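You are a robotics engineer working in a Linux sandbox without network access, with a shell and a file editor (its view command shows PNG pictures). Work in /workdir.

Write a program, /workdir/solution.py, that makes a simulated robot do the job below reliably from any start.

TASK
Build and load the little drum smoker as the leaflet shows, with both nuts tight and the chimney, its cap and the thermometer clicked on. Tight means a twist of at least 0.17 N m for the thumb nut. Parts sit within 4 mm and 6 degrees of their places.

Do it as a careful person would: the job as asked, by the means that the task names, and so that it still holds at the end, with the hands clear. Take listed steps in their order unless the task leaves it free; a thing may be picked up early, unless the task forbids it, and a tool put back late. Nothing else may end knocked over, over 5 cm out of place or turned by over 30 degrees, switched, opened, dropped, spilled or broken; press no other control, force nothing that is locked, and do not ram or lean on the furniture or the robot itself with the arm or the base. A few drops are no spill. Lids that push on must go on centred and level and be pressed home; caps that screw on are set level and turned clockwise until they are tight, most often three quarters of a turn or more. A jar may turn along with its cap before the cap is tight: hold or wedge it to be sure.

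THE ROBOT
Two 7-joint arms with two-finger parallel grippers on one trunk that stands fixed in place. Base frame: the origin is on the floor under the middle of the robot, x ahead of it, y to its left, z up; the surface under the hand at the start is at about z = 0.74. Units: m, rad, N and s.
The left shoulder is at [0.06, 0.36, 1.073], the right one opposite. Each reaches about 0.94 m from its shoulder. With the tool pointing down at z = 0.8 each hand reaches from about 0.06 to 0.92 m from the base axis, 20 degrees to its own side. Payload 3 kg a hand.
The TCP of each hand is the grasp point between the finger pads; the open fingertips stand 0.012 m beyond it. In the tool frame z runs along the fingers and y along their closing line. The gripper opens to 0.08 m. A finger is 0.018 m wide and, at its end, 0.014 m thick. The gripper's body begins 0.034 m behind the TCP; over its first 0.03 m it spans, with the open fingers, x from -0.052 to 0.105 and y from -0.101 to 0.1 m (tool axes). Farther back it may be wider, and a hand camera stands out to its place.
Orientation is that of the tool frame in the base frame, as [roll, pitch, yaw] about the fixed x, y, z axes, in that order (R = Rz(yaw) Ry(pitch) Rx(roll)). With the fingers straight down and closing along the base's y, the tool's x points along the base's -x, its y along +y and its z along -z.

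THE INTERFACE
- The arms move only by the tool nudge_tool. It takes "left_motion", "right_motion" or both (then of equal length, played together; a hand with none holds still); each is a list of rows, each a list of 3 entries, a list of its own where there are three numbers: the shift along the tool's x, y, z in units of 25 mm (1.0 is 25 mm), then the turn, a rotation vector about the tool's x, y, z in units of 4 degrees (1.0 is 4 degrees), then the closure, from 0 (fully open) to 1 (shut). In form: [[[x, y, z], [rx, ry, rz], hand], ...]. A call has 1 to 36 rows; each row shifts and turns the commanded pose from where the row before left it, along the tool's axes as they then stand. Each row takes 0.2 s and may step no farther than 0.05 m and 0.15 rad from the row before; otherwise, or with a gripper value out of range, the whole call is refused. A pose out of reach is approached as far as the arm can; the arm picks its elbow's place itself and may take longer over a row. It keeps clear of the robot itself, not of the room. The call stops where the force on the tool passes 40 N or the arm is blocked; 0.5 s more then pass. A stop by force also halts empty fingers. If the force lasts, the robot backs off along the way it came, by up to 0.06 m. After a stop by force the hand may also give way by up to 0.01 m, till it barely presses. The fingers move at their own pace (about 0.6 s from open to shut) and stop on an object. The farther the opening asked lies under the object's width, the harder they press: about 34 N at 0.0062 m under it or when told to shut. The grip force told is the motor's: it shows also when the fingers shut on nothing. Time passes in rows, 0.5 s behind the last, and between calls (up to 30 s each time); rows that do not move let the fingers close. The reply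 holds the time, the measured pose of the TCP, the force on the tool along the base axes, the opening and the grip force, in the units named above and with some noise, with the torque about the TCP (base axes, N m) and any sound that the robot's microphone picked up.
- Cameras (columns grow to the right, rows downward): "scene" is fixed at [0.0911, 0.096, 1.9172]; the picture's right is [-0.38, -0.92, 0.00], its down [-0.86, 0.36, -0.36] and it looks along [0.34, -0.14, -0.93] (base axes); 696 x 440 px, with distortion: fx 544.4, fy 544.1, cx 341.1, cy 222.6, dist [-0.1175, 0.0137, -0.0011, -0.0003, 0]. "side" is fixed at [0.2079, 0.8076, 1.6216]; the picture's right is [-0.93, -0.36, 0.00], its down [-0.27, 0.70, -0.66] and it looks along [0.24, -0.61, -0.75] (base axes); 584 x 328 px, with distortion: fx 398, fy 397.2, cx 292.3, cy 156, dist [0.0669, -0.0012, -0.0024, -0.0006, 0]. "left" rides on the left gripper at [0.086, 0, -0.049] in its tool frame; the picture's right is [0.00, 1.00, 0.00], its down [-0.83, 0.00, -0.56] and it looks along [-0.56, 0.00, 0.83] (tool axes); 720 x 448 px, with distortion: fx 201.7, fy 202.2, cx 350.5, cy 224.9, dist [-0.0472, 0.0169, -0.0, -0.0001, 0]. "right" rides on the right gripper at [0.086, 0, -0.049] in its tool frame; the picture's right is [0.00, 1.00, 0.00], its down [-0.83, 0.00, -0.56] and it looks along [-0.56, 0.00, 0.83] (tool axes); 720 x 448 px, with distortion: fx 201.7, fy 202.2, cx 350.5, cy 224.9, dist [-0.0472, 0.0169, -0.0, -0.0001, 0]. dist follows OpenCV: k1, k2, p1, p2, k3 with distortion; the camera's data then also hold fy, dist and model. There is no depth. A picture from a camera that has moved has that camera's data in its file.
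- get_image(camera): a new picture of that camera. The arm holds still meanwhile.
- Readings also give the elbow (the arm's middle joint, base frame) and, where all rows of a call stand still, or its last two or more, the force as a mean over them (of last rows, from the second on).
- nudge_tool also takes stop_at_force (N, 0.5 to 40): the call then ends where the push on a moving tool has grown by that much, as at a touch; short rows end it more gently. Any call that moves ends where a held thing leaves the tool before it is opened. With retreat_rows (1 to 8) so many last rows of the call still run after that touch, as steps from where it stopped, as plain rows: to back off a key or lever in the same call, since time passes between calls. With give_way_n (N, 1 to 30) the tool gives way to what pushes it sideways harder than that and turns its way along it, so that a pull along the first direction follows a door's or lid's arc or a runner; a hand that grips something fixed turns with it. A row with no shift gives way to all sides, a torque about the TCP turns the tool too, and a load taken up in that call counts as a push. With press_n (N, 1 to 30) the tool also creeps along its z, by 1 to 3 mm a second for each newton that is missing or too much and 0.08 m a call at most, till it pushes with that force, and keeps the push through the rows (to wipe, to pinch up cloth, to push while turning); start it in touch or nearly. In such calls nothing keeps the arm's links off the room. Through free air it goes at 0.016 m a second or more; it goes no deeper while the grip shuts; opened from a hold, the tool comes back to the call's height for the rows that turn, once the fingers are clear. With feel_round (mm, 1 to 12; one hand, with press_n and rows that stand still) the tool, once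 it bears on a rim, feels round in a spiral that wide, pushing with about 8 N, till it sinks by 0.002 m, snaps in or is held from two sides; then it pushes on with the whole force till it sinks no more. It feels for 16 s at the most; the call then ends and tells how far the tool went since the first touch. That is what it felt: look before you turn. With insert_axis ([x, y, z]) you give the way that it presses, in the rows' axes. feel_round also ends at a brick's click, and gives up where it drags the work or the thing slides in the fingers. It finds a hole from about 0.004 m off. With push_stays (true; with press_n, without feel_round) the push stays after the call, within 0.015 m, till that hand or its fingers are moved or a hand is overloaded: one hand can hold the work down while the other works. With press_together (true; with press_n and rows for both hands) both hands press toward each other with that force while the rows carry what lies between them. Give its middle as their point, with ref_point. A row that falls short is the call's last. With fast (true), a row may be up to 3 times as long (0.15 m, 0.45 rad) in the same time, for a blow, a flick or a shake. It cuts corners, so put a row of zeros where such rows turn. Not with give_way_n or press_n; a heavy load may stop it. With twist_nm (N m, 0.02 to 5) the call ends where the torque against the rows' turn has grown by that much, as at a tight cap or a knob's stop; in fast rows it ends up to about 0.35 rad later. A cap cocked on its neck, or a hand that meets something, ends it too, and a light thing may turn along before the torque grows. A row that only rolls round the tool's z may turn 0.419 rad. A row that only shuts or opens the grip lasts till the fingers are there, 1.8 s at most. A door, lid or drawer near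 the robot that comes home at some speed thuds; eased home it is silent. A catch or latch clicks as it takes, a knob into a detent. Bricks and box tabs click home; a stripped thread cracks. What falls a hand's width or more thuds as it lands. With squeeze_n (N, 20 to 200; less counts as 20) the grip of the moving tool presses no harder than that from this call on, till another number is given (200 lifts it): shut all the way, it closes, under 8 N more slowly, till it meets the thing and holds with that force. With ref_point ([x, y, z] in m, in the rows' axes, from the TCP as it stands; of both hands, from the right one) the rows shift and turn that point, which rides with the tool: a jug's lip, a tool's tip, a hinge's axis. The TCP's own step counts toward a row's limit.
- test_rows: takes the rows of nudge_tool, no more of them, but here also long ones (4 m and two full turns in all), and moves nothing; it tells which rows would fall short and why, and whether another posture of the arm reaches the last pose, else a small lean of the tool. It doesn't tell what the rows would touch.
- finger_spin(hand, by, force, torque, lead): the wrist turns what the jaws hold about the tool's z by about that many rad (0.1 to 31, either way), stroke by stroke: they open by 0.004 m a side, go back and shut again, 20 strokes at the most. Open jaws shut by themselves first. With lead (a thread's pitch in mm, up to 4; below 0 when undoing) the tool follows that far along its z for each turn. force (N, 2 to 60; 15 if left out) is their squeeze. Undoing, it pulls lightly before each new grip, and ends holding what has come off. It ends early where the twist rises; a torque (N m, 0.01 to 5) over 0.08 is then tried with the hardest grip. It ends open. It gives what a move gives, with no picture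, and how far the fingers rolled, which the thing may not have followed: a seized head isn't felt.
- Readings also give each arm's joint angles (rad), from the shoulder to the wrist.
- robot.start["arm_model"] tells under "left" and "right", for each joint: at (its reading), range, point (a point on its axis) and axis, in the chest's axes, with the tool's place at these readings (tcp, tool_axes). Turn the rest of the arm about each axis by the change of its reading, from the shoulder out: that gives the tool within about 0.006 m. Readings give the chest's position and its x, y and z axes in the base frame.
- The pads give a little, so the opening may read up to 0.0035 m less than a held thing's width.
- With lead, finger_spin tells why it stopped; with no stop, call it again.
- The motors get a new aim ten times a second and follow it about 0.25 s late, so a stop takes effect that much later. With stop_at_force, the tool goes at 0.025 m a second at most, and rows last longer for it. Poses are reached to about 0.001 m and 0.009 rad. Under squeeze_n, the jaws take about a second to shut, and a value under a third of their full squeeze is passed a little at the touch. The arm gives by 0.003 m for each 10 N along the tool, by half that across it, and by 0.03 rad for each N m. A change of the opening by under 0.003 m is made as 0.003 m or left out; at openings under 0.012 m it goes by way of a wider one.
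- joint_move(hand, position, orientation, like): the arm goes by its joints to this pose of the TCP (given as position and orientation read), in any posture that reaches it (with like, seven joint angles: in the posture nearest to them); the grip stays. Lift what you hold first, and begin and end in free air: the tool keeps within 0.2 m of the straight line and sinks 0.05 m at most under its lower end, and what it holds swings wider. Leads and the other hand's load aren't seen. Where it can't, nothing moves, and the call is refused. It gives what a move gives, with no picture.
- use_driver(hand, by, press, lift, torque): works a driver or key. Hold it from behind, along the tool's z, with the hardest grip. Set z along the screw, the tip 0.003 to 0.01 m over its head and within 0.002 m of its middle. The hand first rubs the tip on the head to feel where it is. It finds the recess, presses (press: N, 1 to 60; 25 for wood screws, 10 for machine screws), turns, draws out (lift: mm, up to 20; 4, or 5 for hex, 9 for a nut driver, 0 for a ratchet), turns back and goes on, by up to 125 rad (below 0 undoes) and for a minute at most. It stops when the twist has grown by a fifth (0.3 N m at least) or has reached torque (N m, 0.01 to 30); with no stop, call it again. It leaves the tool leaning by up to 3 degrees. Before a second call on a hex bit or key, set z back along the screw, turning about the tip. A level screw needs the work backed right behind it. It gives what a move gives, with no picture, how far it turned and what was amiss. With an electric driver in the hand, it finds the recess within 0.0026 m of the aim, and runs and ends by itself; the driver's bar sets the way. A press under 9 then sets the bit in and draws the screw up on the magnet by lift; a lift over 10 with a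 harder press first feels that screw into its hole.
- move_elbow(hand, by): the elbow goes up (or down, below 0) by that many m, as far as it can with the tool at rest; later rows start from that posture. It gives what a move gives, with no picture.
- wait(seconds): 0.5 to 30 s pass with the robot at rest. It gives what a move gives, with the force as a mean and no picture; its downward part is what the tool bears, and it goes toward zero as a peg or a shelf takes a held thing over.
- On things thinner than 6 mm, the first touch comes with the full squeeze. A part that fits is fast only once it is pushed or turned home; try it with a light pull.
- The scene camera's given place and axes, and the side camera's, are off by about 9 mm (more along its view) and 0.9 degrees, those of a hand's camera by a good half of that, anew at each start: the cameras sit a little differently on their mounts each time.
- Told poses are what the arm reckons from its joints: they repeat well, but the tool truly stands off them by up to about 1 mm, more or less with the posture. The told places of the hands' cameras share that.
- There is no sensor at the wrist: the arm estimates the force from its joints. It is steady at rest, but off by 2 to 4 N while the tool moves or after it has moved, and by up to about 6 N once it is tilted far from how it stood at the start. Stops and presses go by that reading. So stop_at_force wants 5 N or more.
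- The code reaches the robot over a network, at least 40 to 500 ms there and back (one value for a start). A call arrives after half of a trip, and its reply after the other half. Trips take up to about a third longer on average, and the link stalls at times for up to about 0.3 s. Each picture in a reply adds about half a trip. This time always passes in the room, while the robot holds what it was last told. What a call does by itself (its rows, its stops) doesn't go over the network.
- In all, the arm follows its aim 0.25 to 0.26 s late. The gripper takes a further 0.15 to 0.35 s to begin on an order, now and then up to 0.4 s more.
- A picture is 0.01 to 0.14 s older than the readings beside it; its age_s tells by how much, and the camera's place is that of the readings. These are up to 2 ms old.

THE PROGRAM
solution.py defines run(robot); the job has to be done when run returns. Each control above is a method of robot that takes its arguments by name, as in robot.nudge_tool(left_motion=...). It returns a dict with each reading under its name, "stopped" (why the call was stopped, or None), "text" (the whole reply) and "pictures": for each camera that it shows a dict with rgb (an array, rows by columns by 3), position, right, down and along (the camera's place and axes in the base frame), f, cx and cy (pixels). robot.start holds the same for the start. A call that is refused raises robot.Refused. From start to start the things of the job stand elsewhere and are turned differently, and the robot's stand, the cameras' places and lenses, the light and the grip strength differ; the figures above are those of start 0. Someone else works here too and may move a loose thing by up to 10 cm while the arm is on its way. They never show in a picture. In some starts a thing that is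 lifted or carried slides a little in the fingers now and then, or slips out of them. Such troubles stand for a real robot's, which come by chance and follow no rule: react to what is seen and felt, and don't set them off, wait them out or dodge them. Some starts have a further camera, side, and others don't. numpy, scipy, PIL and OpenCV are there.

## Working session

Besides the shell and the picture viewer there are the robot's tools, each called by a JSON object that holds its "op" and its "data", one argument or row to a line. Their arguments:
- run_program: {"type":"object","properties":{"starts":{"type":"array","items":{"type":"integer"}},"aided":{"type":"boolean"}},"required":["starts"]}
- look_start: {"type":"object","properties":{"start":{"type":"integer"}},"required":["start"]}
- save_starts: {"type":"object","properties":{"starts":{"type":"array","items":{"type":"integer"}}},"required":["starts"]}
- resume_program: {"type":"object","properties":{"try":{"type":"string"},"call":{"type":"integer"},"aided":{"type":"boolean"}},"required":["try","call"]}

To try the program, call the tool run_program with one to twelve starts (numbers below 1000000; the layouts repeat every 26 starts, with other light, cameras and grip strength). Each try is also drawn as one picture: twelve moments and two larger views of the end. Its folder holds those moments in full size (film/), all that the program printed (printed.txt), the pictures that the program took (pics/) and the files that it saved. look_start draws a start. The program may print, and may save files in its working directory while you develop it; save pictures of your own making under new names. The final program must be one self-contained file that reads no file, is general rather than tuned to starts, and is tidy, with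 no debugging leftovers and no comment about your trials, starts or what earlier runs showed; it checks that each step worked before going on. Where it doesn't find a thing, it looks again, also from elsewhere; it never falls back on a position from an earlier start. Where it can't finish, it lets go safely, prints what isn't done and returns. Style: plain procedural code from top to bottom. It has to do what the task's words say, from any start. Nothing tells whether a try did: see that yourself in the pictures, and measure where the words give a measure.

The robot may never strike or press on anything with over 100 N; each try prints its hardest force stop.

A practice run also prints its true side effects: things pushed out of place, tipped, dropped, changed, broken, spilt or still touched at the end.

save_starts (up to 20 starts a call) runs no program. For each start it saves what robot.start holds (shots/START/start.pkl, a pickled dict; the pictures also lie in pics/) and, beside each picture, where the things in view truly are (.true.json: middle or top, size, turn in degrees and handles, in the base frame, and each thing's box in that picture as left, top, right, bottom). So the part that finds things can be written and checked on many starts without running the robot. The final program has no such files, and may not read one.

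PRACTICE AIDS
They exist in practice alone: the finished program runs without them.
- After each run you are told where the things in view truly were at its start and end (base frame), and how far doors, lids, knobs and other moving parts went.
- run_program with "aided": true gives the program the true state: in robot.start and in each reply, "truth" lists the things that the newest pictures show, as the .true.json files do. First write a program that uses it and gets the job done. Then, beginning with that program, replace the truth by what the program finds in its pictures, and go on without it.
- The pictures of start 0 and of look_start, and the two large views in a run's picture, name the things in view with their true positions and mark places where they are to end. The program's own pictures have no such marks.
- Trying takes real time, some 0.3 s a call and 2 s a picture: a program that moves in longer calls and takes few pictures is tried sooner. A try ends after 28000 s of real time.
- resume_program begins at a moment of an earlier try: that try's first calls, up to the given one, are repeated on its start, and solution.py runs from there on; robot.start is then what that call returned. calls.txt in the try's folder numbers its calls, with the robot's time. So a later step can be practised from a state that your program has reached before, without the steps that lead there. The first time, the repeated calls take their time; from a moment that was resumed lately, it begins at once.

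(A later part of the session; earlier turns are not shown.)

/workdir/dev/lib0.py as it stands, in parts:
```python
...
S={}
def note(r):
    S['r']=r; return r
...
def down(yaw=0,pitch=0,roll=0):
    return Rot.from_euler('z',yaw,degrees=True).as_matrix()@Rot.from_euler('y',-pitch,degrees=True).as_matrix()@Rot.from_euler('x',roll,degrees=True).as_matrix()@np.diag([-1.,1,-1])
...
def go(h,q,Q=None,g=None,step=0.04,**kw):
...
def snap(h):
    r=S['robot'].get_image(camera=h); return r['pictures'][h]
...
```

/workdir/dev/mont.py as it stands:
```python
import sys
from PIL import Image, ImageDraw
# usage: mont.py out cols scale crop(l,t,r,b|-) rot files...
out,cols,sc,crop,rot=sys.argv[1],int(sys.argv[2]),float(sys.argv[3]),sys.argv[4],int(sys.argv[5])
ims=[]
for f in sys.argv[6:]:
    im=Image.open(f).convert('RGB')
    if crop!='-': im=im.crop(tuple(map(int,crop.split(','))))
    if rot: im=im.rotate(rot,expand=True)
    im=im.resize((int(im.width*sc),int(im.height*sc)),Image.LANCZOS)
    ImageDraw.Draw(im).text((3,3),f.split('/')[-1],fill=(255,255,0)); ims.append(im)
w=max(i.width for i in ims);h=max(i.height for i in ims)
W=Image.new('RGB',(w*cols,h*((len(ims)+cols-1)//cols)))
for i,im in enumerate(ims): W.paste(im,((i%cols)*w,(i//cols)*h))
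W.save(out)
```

View /workdir/v/a.png

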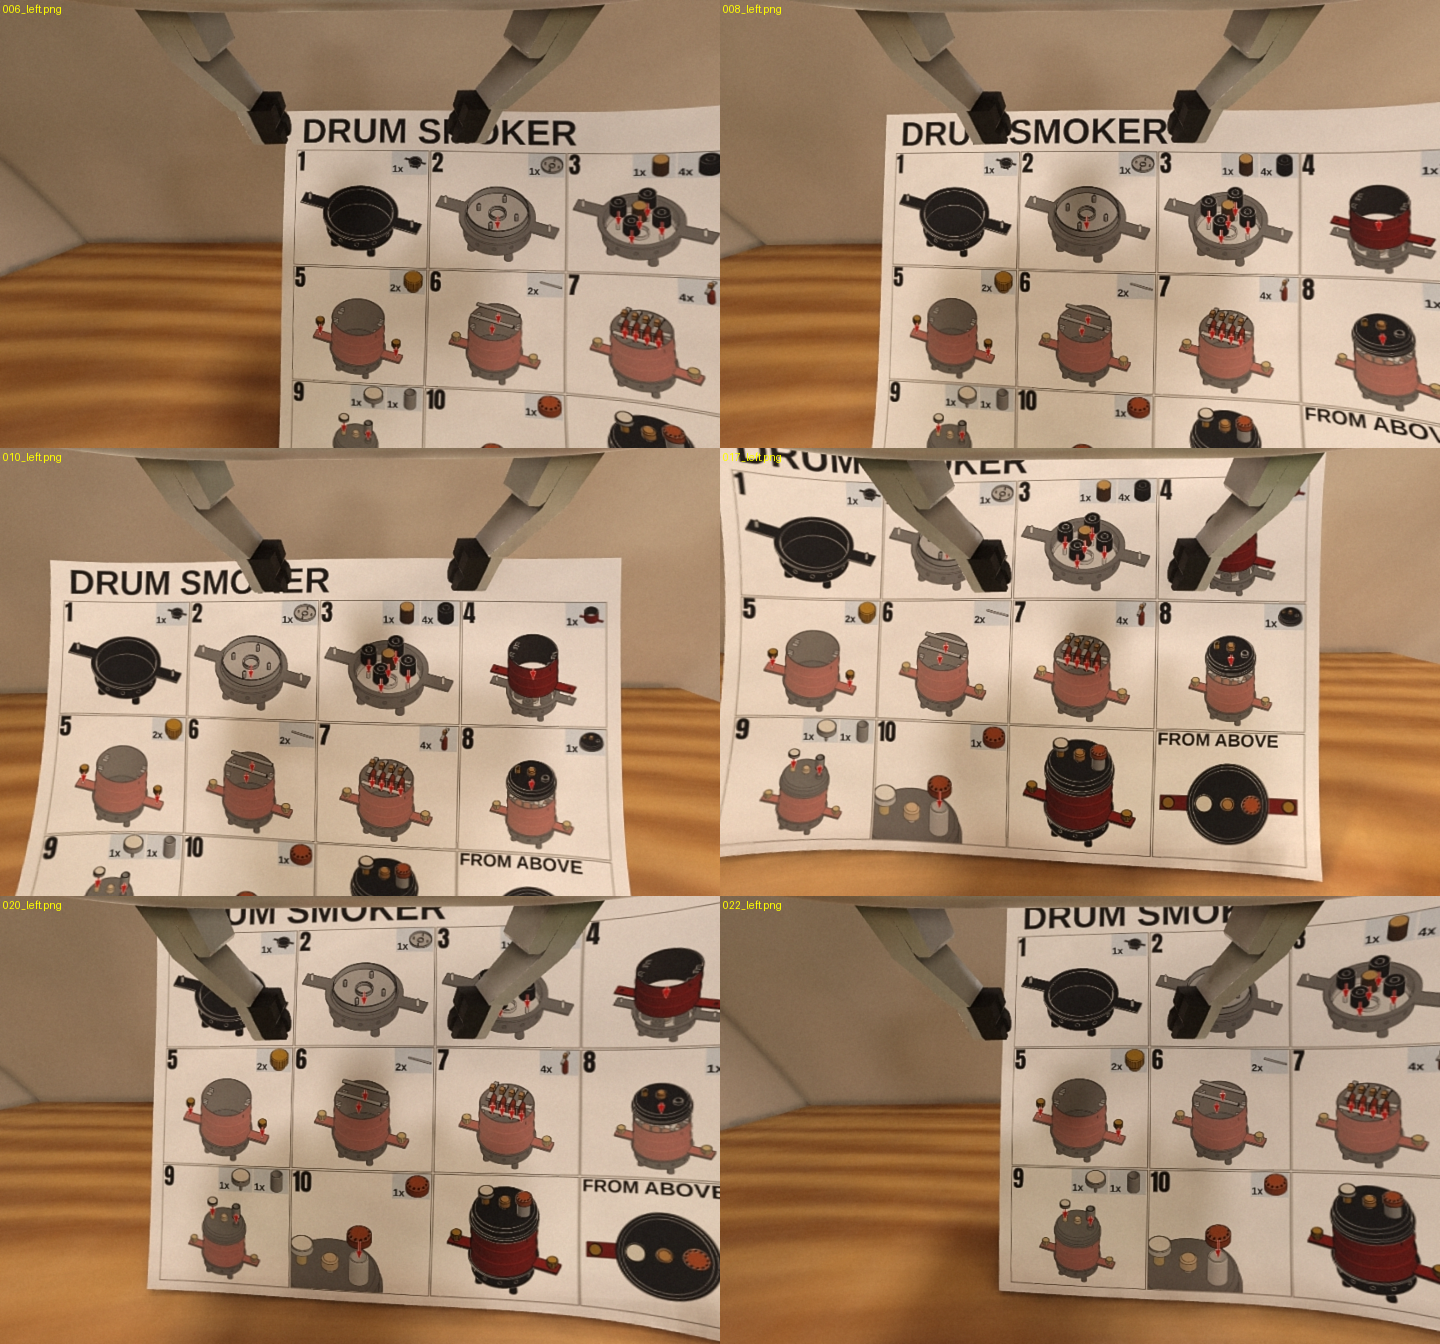

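```bash
cd /workdir; python3 -c "
from PIL import Image
def c(n,box,s=5):
    im=Image.open(f'runs/004_start0/pics/{n}_left.png').rotate(180).crop(box); return im.resize((700,int(700*im.height/im.width)),Image.BICUBIC)
ims=[c('020',(295,35,435,155)),c('008',(435,152,580,272)),c('010',(460,152,600,275)),c('020',(295,152,435,272)),c('020',(435,152,580,275)),c('017',(435,275,590,410))]
W=Image.new('RGB',(1400,1800))
for i,im in enumerate(ims): W.paste(im,((i%2)*700,(i//2)*600))
W.save('v/a.png')
"; python3 dev/mont.py v/b.png 2 1 - 180 runs/004_start0/pics/{025,027,029,032}_left.png
```

```text
(no output)
```

View /workdir/v/a.png

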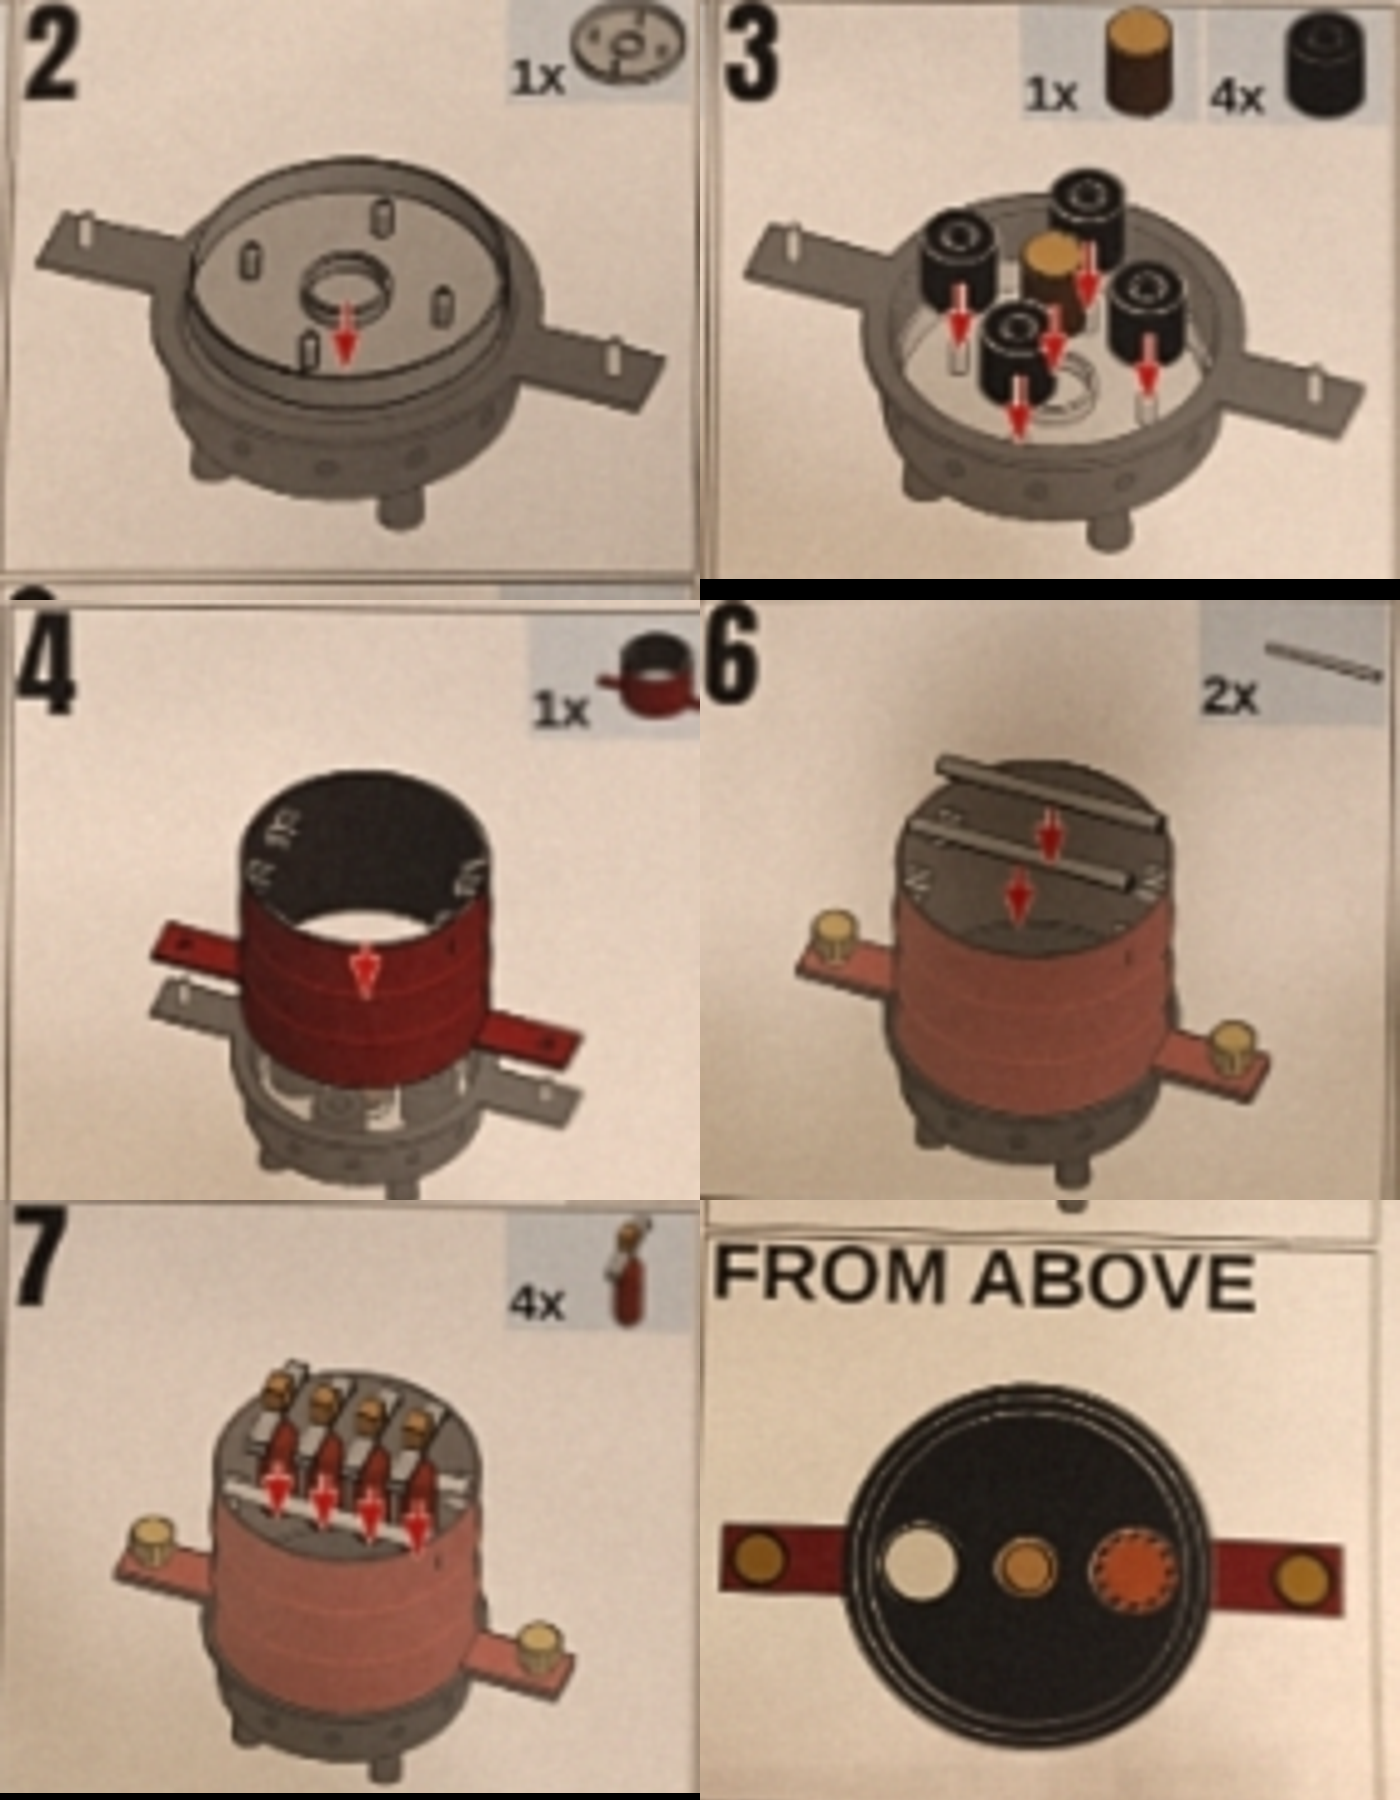

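```bash
cd /workdir; cat dev/lib0.py > solution.py; cat >> solution.py <<'EOF'
def at(h,p,yaw=0,pitch=0):
    go(h,p,down(yaw,pitch)); snap(h); print('   pic',S['n']); S['n']+=1
def run(robot):
    S['robot']=robot; note(robot.start); S['n']=0
    go('left',[0.45,0.55,1.1],down())
    R='right'; L='left'
    # base
    at(R,[0.62,0.045,0.95]); at(R,[0.70,0.045,0.88]); at(R,[0.60,0.045,0.87]); at(R,[0.65,-0.07,0.86]); at(R,[0.65,0.14,0.92])
    at(R,[0.52,0.045,0.84],0,35)
    # rods, nuts
    at(R,[0.50,0.12,0.83]); at(R,[0.42,0.12,0.80]); at(R,[0.44,0.03,0.82],90,20); 
    at(R,[0.47,-0.03,0.81]); at(R,[0.42,-0.04,0.80],0,30); at(R,[0.54,-0.083,0.81]);
    # briquettes, chunk, chimney
    at(R,[0.43,-0.19,0.82]); at(R,[0.35,-0.2,0.82]);  at(R,[0.33,-0.2,0.81],0,30); at(R,[0.36,-0.26,0.82],80,25)
    # basket
    at(R,[0.52,-0.307,0.84]); at(R,[0.44,-0.307,0.82]); at(R,[0.38,-0.307,0.82],0,30)
    # lid
    at(R,[0.62,-0.313,0.87]); at(R,[0.79,-0.313,0.88]); at(R,[0.70,-0.313,0.86]); at(R,[0.62,-0.313,0.83],0,35); at(R,[0.7,-0.40,0.83],90,35)
    go(R,[0.5,-0.45,1.05],down())
    # drum
    at(L,[0.59,0.456,0.98]); at(L,[0.59,0.456,0.92]); at(L,[0.50,0.456,0.92]); at(L,[0.42,0.456,0.92]); at(L,[0.50,0.50,0.92],-90); at(L,[0.40,0.456,0.90],0,25)
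    go(L,[0.45,0.3,0.95],down())
    # thermometer, rack
    at(L,[0.50,0.28,0.90]); at(L,[0.42,0.28,0.82]); at(L,[0.39,0.28,0.81],0,35)
    go(L,[0.45,0.3,0.95],down())
    at(L,[0.60,0.26,0.91]); at(L,[0.68,0.26,0.92]); at(L,[0.50,0.26,0.88],0,35); 
    go(L,[0.55,0.26,0.98],down())
    at(L,[0.60,0.20,0.91],90,25)
    go(L,[0.55,0.26,0.98],down())
    go(L,[0.45,0.55,1.1],down())
EOF
```

```text
(no output)
```

{"op": "run_program", "data": {
  "starts": [0]
}}

```text
start 0: the program ran to its end; ended at 130 s after 81 calls; force stops 0; side effects: none; picture: runs/005_start0/film.png
truly, at the start (base frame, m): charcoal basket middle [0.438, -0.307, 0.762], turned 93.0 degrees; briquette middle [0.725, -0.139, 0.769], turned -84.0 degrees; briquette middle [0.665, -0.139, 0.769], turned -124.0 degrees; briquette middle [0.551, -0.165, 0.769], turned -143.0 degrees; briquette middle [0.39, -0.141, 0.769], turned -10.0 degrees; hickory chunk middle [0.456, -0.203, 0.771], turned -74.0 degrees; smoker drum middle [0.505, 0.456, 0.812], turned -4.0 degrees; hanging rod middle [0.411, 0.12, 0.767], turned -90.0 degrees; hanging rod middle [0.466, 0.12, 0.767], turned -90.0 degrees; sausage hanger middle [0.537, 0.26, 0.817], turned 0.0 degrees; sausage hanger middle [0.577, 0.26, 0.817], turned 0.0 degrees; sausage hanger middle [0.617, 0.26, 0.817], turned 0.0 degrees; sausage hanger middle [0.657, 0.26, 0.817], turned 0.0 degrees; smoker lid middle [0.707, -0.313, 0.785], turned -146.0 degrees; thumb nut middle [0.373, 0.0, 0.763], turned 140.0 degrees; thumb nut middle [0.472, -0.005, 0.763], turned -90.0 degrees
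truly, at the end (base frame, m): charcoal basket middle [0.438, -0.307, 0.762], turned 93.0 degrees; briquette middle [0.725, -0.139, 0.769], turned -84.0 degrees; briquette middle [0.665, -0.139, 0.769], turned -124.0 degrees; briquette middle [0.551, -0.165, 0.769], turned -143.0 degrees; briquette middle [0.39, -0.141, 0.769], turned -10.0 degrees; hickory chunk middle [0.456, -0.203, 0.771], turned -74.0 degrees; smoker drum middle [0.505, 0.456, 0.812], turned -4.0 degrees; hanging rod middle [0.411, 0.12, 0.767], turned -90.0 degrees; hanging rod middle [0.466, 0.12, 0.767], turned -90.0 degrees; sausage hanger middle [0.537, 0.26, 0.817], turned 0.0 degrees; sausage hanger middle [0.577, 0.26, 0.817], turned 0.0 degrees; sausage hanger middle [0.617, 0.26, 0.817], turned 0.0 degrees; sausage hanger middle [0.657, 0.26, 0.817], turned 0.0 degrees; smoker lid middle [0.707, -0.313, 0.785], turned -146.0 degrees; thumb nut middle [0.373, 0.0, 0.763], turned 140.0 degrees; thumb nut middle [0.472, -0.005, 0.763], turned -90.0 degrees
8601] err [0.4 0.3 0.1] [ 0.38  0.12 -0.38] F [0.3, 0.1, -1.0] gap 0.08 []
   pic 21
right t=69.3 [ 0.6199 -0.3127  0.8308] err [-0.1  0.3  0.8] [-0.2   0.01  0.17] F [-0.8, 0.5, 1.2] gap 0.08 []
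   pic 22
right t=73.6 [ 0.6998 -0.4002  0.8297] err [-0.2 -0.2 -0.3] [ 0.16 -0.11  0.18] F [-1.9, 1.1, -1.1] gap 0.08 []
   pic 23
right t=78.5 [ 0.5017 -0.4502  1.0483] err [ 1.7 -0.2 -1.7] [-0.02  0.11 -0.09] F [-0.6, -0.1, 0.2] gap 0.08 []
left t=80.8 [0.5908 0.4557 0.9798] err [ 0.8 -0.3 -0.2] [-0.03  0.    0.03] F [-0.2, 1.0, -0.5] gap 0.08 []
   pic 24
left t=82.8 [0.5892 0.4564 0.9204] err [-0.8  0.4  0.4] [-0.03  0.    0.03] F [0.4, -1.3, 0.9] gap 0.08 []
   pic 25
left t=85.1 [0.5006 0.4565 0.9195] err [ 0.6  0.5 -0.5] [-0.03  0.23  0.03] F [1.9, 0.4, 1.3] gap 0.08 []
   pic 26
left t=87.3 [0.4196 0.4563 0.9202] err [-0.4  0.3  0.2] [ 0.21 -0.11 -0.03] F [3.2, 1.0, -0.5] gap 0.08 []
   pic 27
left t=91.4 [0.5003 0.4995 0.9204] err [ 0.3 -0.5  0.4] [-0.38  0.17 -0.1 ] F [0.3, 1.2, 0.4] gap 0.08 []
   pic 28
left t=95.5 [0.4003 0.456  0.9002] err [0.3 0.  0.2] [-0.22  0.38 -0.03] F [1.7, 0.8, -0.5] gap 0.08 []
   pic 29
left t=98.5 [0.4493 0.301  0.9487] err [-0.7  1.  -1.3] [ 0.61 -0.4   0.38] F [0.2, 1.4, -0.7] gap 0.08 []
left t=100.0 [0.5008 0.2786 0.9004] err [ 0.8 -1.4  0.4] [-0.38  0.23 -0.21] F [0.4, 0.3, 0.0] gap 0.08 []
   pic 30
left t=102.5 [0.4195 0.2796 0.8202] err [-0.5 -0.4  0.2] [-0.09 -0.11 -0.21] F [1.7, 0.5, -0.2] gap 0.08 []
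   pic 31
left t=107.2 [0.3906 0.2809 0.8102] err [0.6 0.9 0.2] [-0.08  0.01 -0.07] F [-0.2, 1.2, 1.5] gap 0.08 []
   pic 32
left t=109.0 [0.3988 0.2836 0.8306] err [ -51.2  -16.4 -119.4] [ 0.07 29.79 -0.07] F [0.8, 2.3, -1.4] gap 0.08 []
left t=111.4 [0.6004 0.2605 0.9106] err [0.4 0.5 0.6] [-0.02 -0.17  0.21] F [-0.3, 0.3, 0.6] gap 0.08 []
   pic 33
left t=113.5 [0.6808 0.2597 0.9201] err [ 0.8 -0.3  0.1] [ 0.09 -0.06  0.09] F [2.0, 0.7, 0.6] gap 0.08 []
   pic 34
left t=115.9 [0.4988 0.2604 0.879 ] err [-1.2  0.4 -1. ] [-0.24  0.52  0.03] F [1.5, 1.0, 0.1] gap 0.08 []
   pic 35
left t=118.4 [0.5509 0.2598 0.9799] err [ 0.9 -0.2 -0.1] [ 0.21 -0.4  -0.21] F [-0.3, 1.0, 0.7] gap 0.08 []
left t=122.5 [0.6004 0.2002 0.9106] err [0.4 0.2 0.6] [-0.11 -0.02  0.09] F [-0.1, -0.3, -0.2] gap 0.08 []
   pic 36
left t=126.5 [0.549  0.2599 0.9798] err [-1.  -0.1 -0.2] [-0.09  0.11  0.02] F [1.2, 0.8, -1.5] gap 0.08 []
left t=129.4 [0.4499 0.5493 1.1012] err [-0.1 -0.7  1.2] [-0.09  0.23  0.21] F [0.7, -0.1, -0.1] gap 0.08 []
```

```bash
cd /workdir; F=($(ls runs/005_start0/pics/*.png | grep -v 000_)); echo ${#F[@]}; python3 dev/mont.py v/a.png 2 1 - 180 ${F[@]:0:6}; python3 dev/mont.py v/b.png 2 1 - 180 ${F[@]:6:6}; python3 dev/mont.py v/c.png 2 1 - 180 ${F[@]:12:6}; python3 dev/mont.py v/d.png 2 1 - 180 ${F[@]:18:6};  python3 dev/mont.py v/e.png 2 1 - 180 ${F[@]:24:6}; python3 dev/mont.py v/f.png 2 1 - 180 ${F[@]:30:8}; tail -22 runs/005_start0/calls.txt | cut -c1-200
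```

```text
37
60 91.8 s get_image
61 95.5 s nudge_tool
62 96.0 s get_image
63 98.5 s nudge_tool
64 100.0 s nudge_tool
65 100.5 s get_image
66 102.5 s nudge_tool
67 102.9 s get_image
68 107.2 s nudge_tool
69 107.7 s get_image
70 109.0 s nudge_tool
71 111.4 s nudge_tool
72 111.8 s get_image
73 113.5 s nudge_tool
74 113.8 s get_image
75 115.9 s nudge_tool
76 116.3 s get_image
77 118.4 s nudge_tool
78 122.5 s nudge_tool
79 122.9 s get_image
80 126.5 s nudge_tool
81 129.4 s nudge_tool
```

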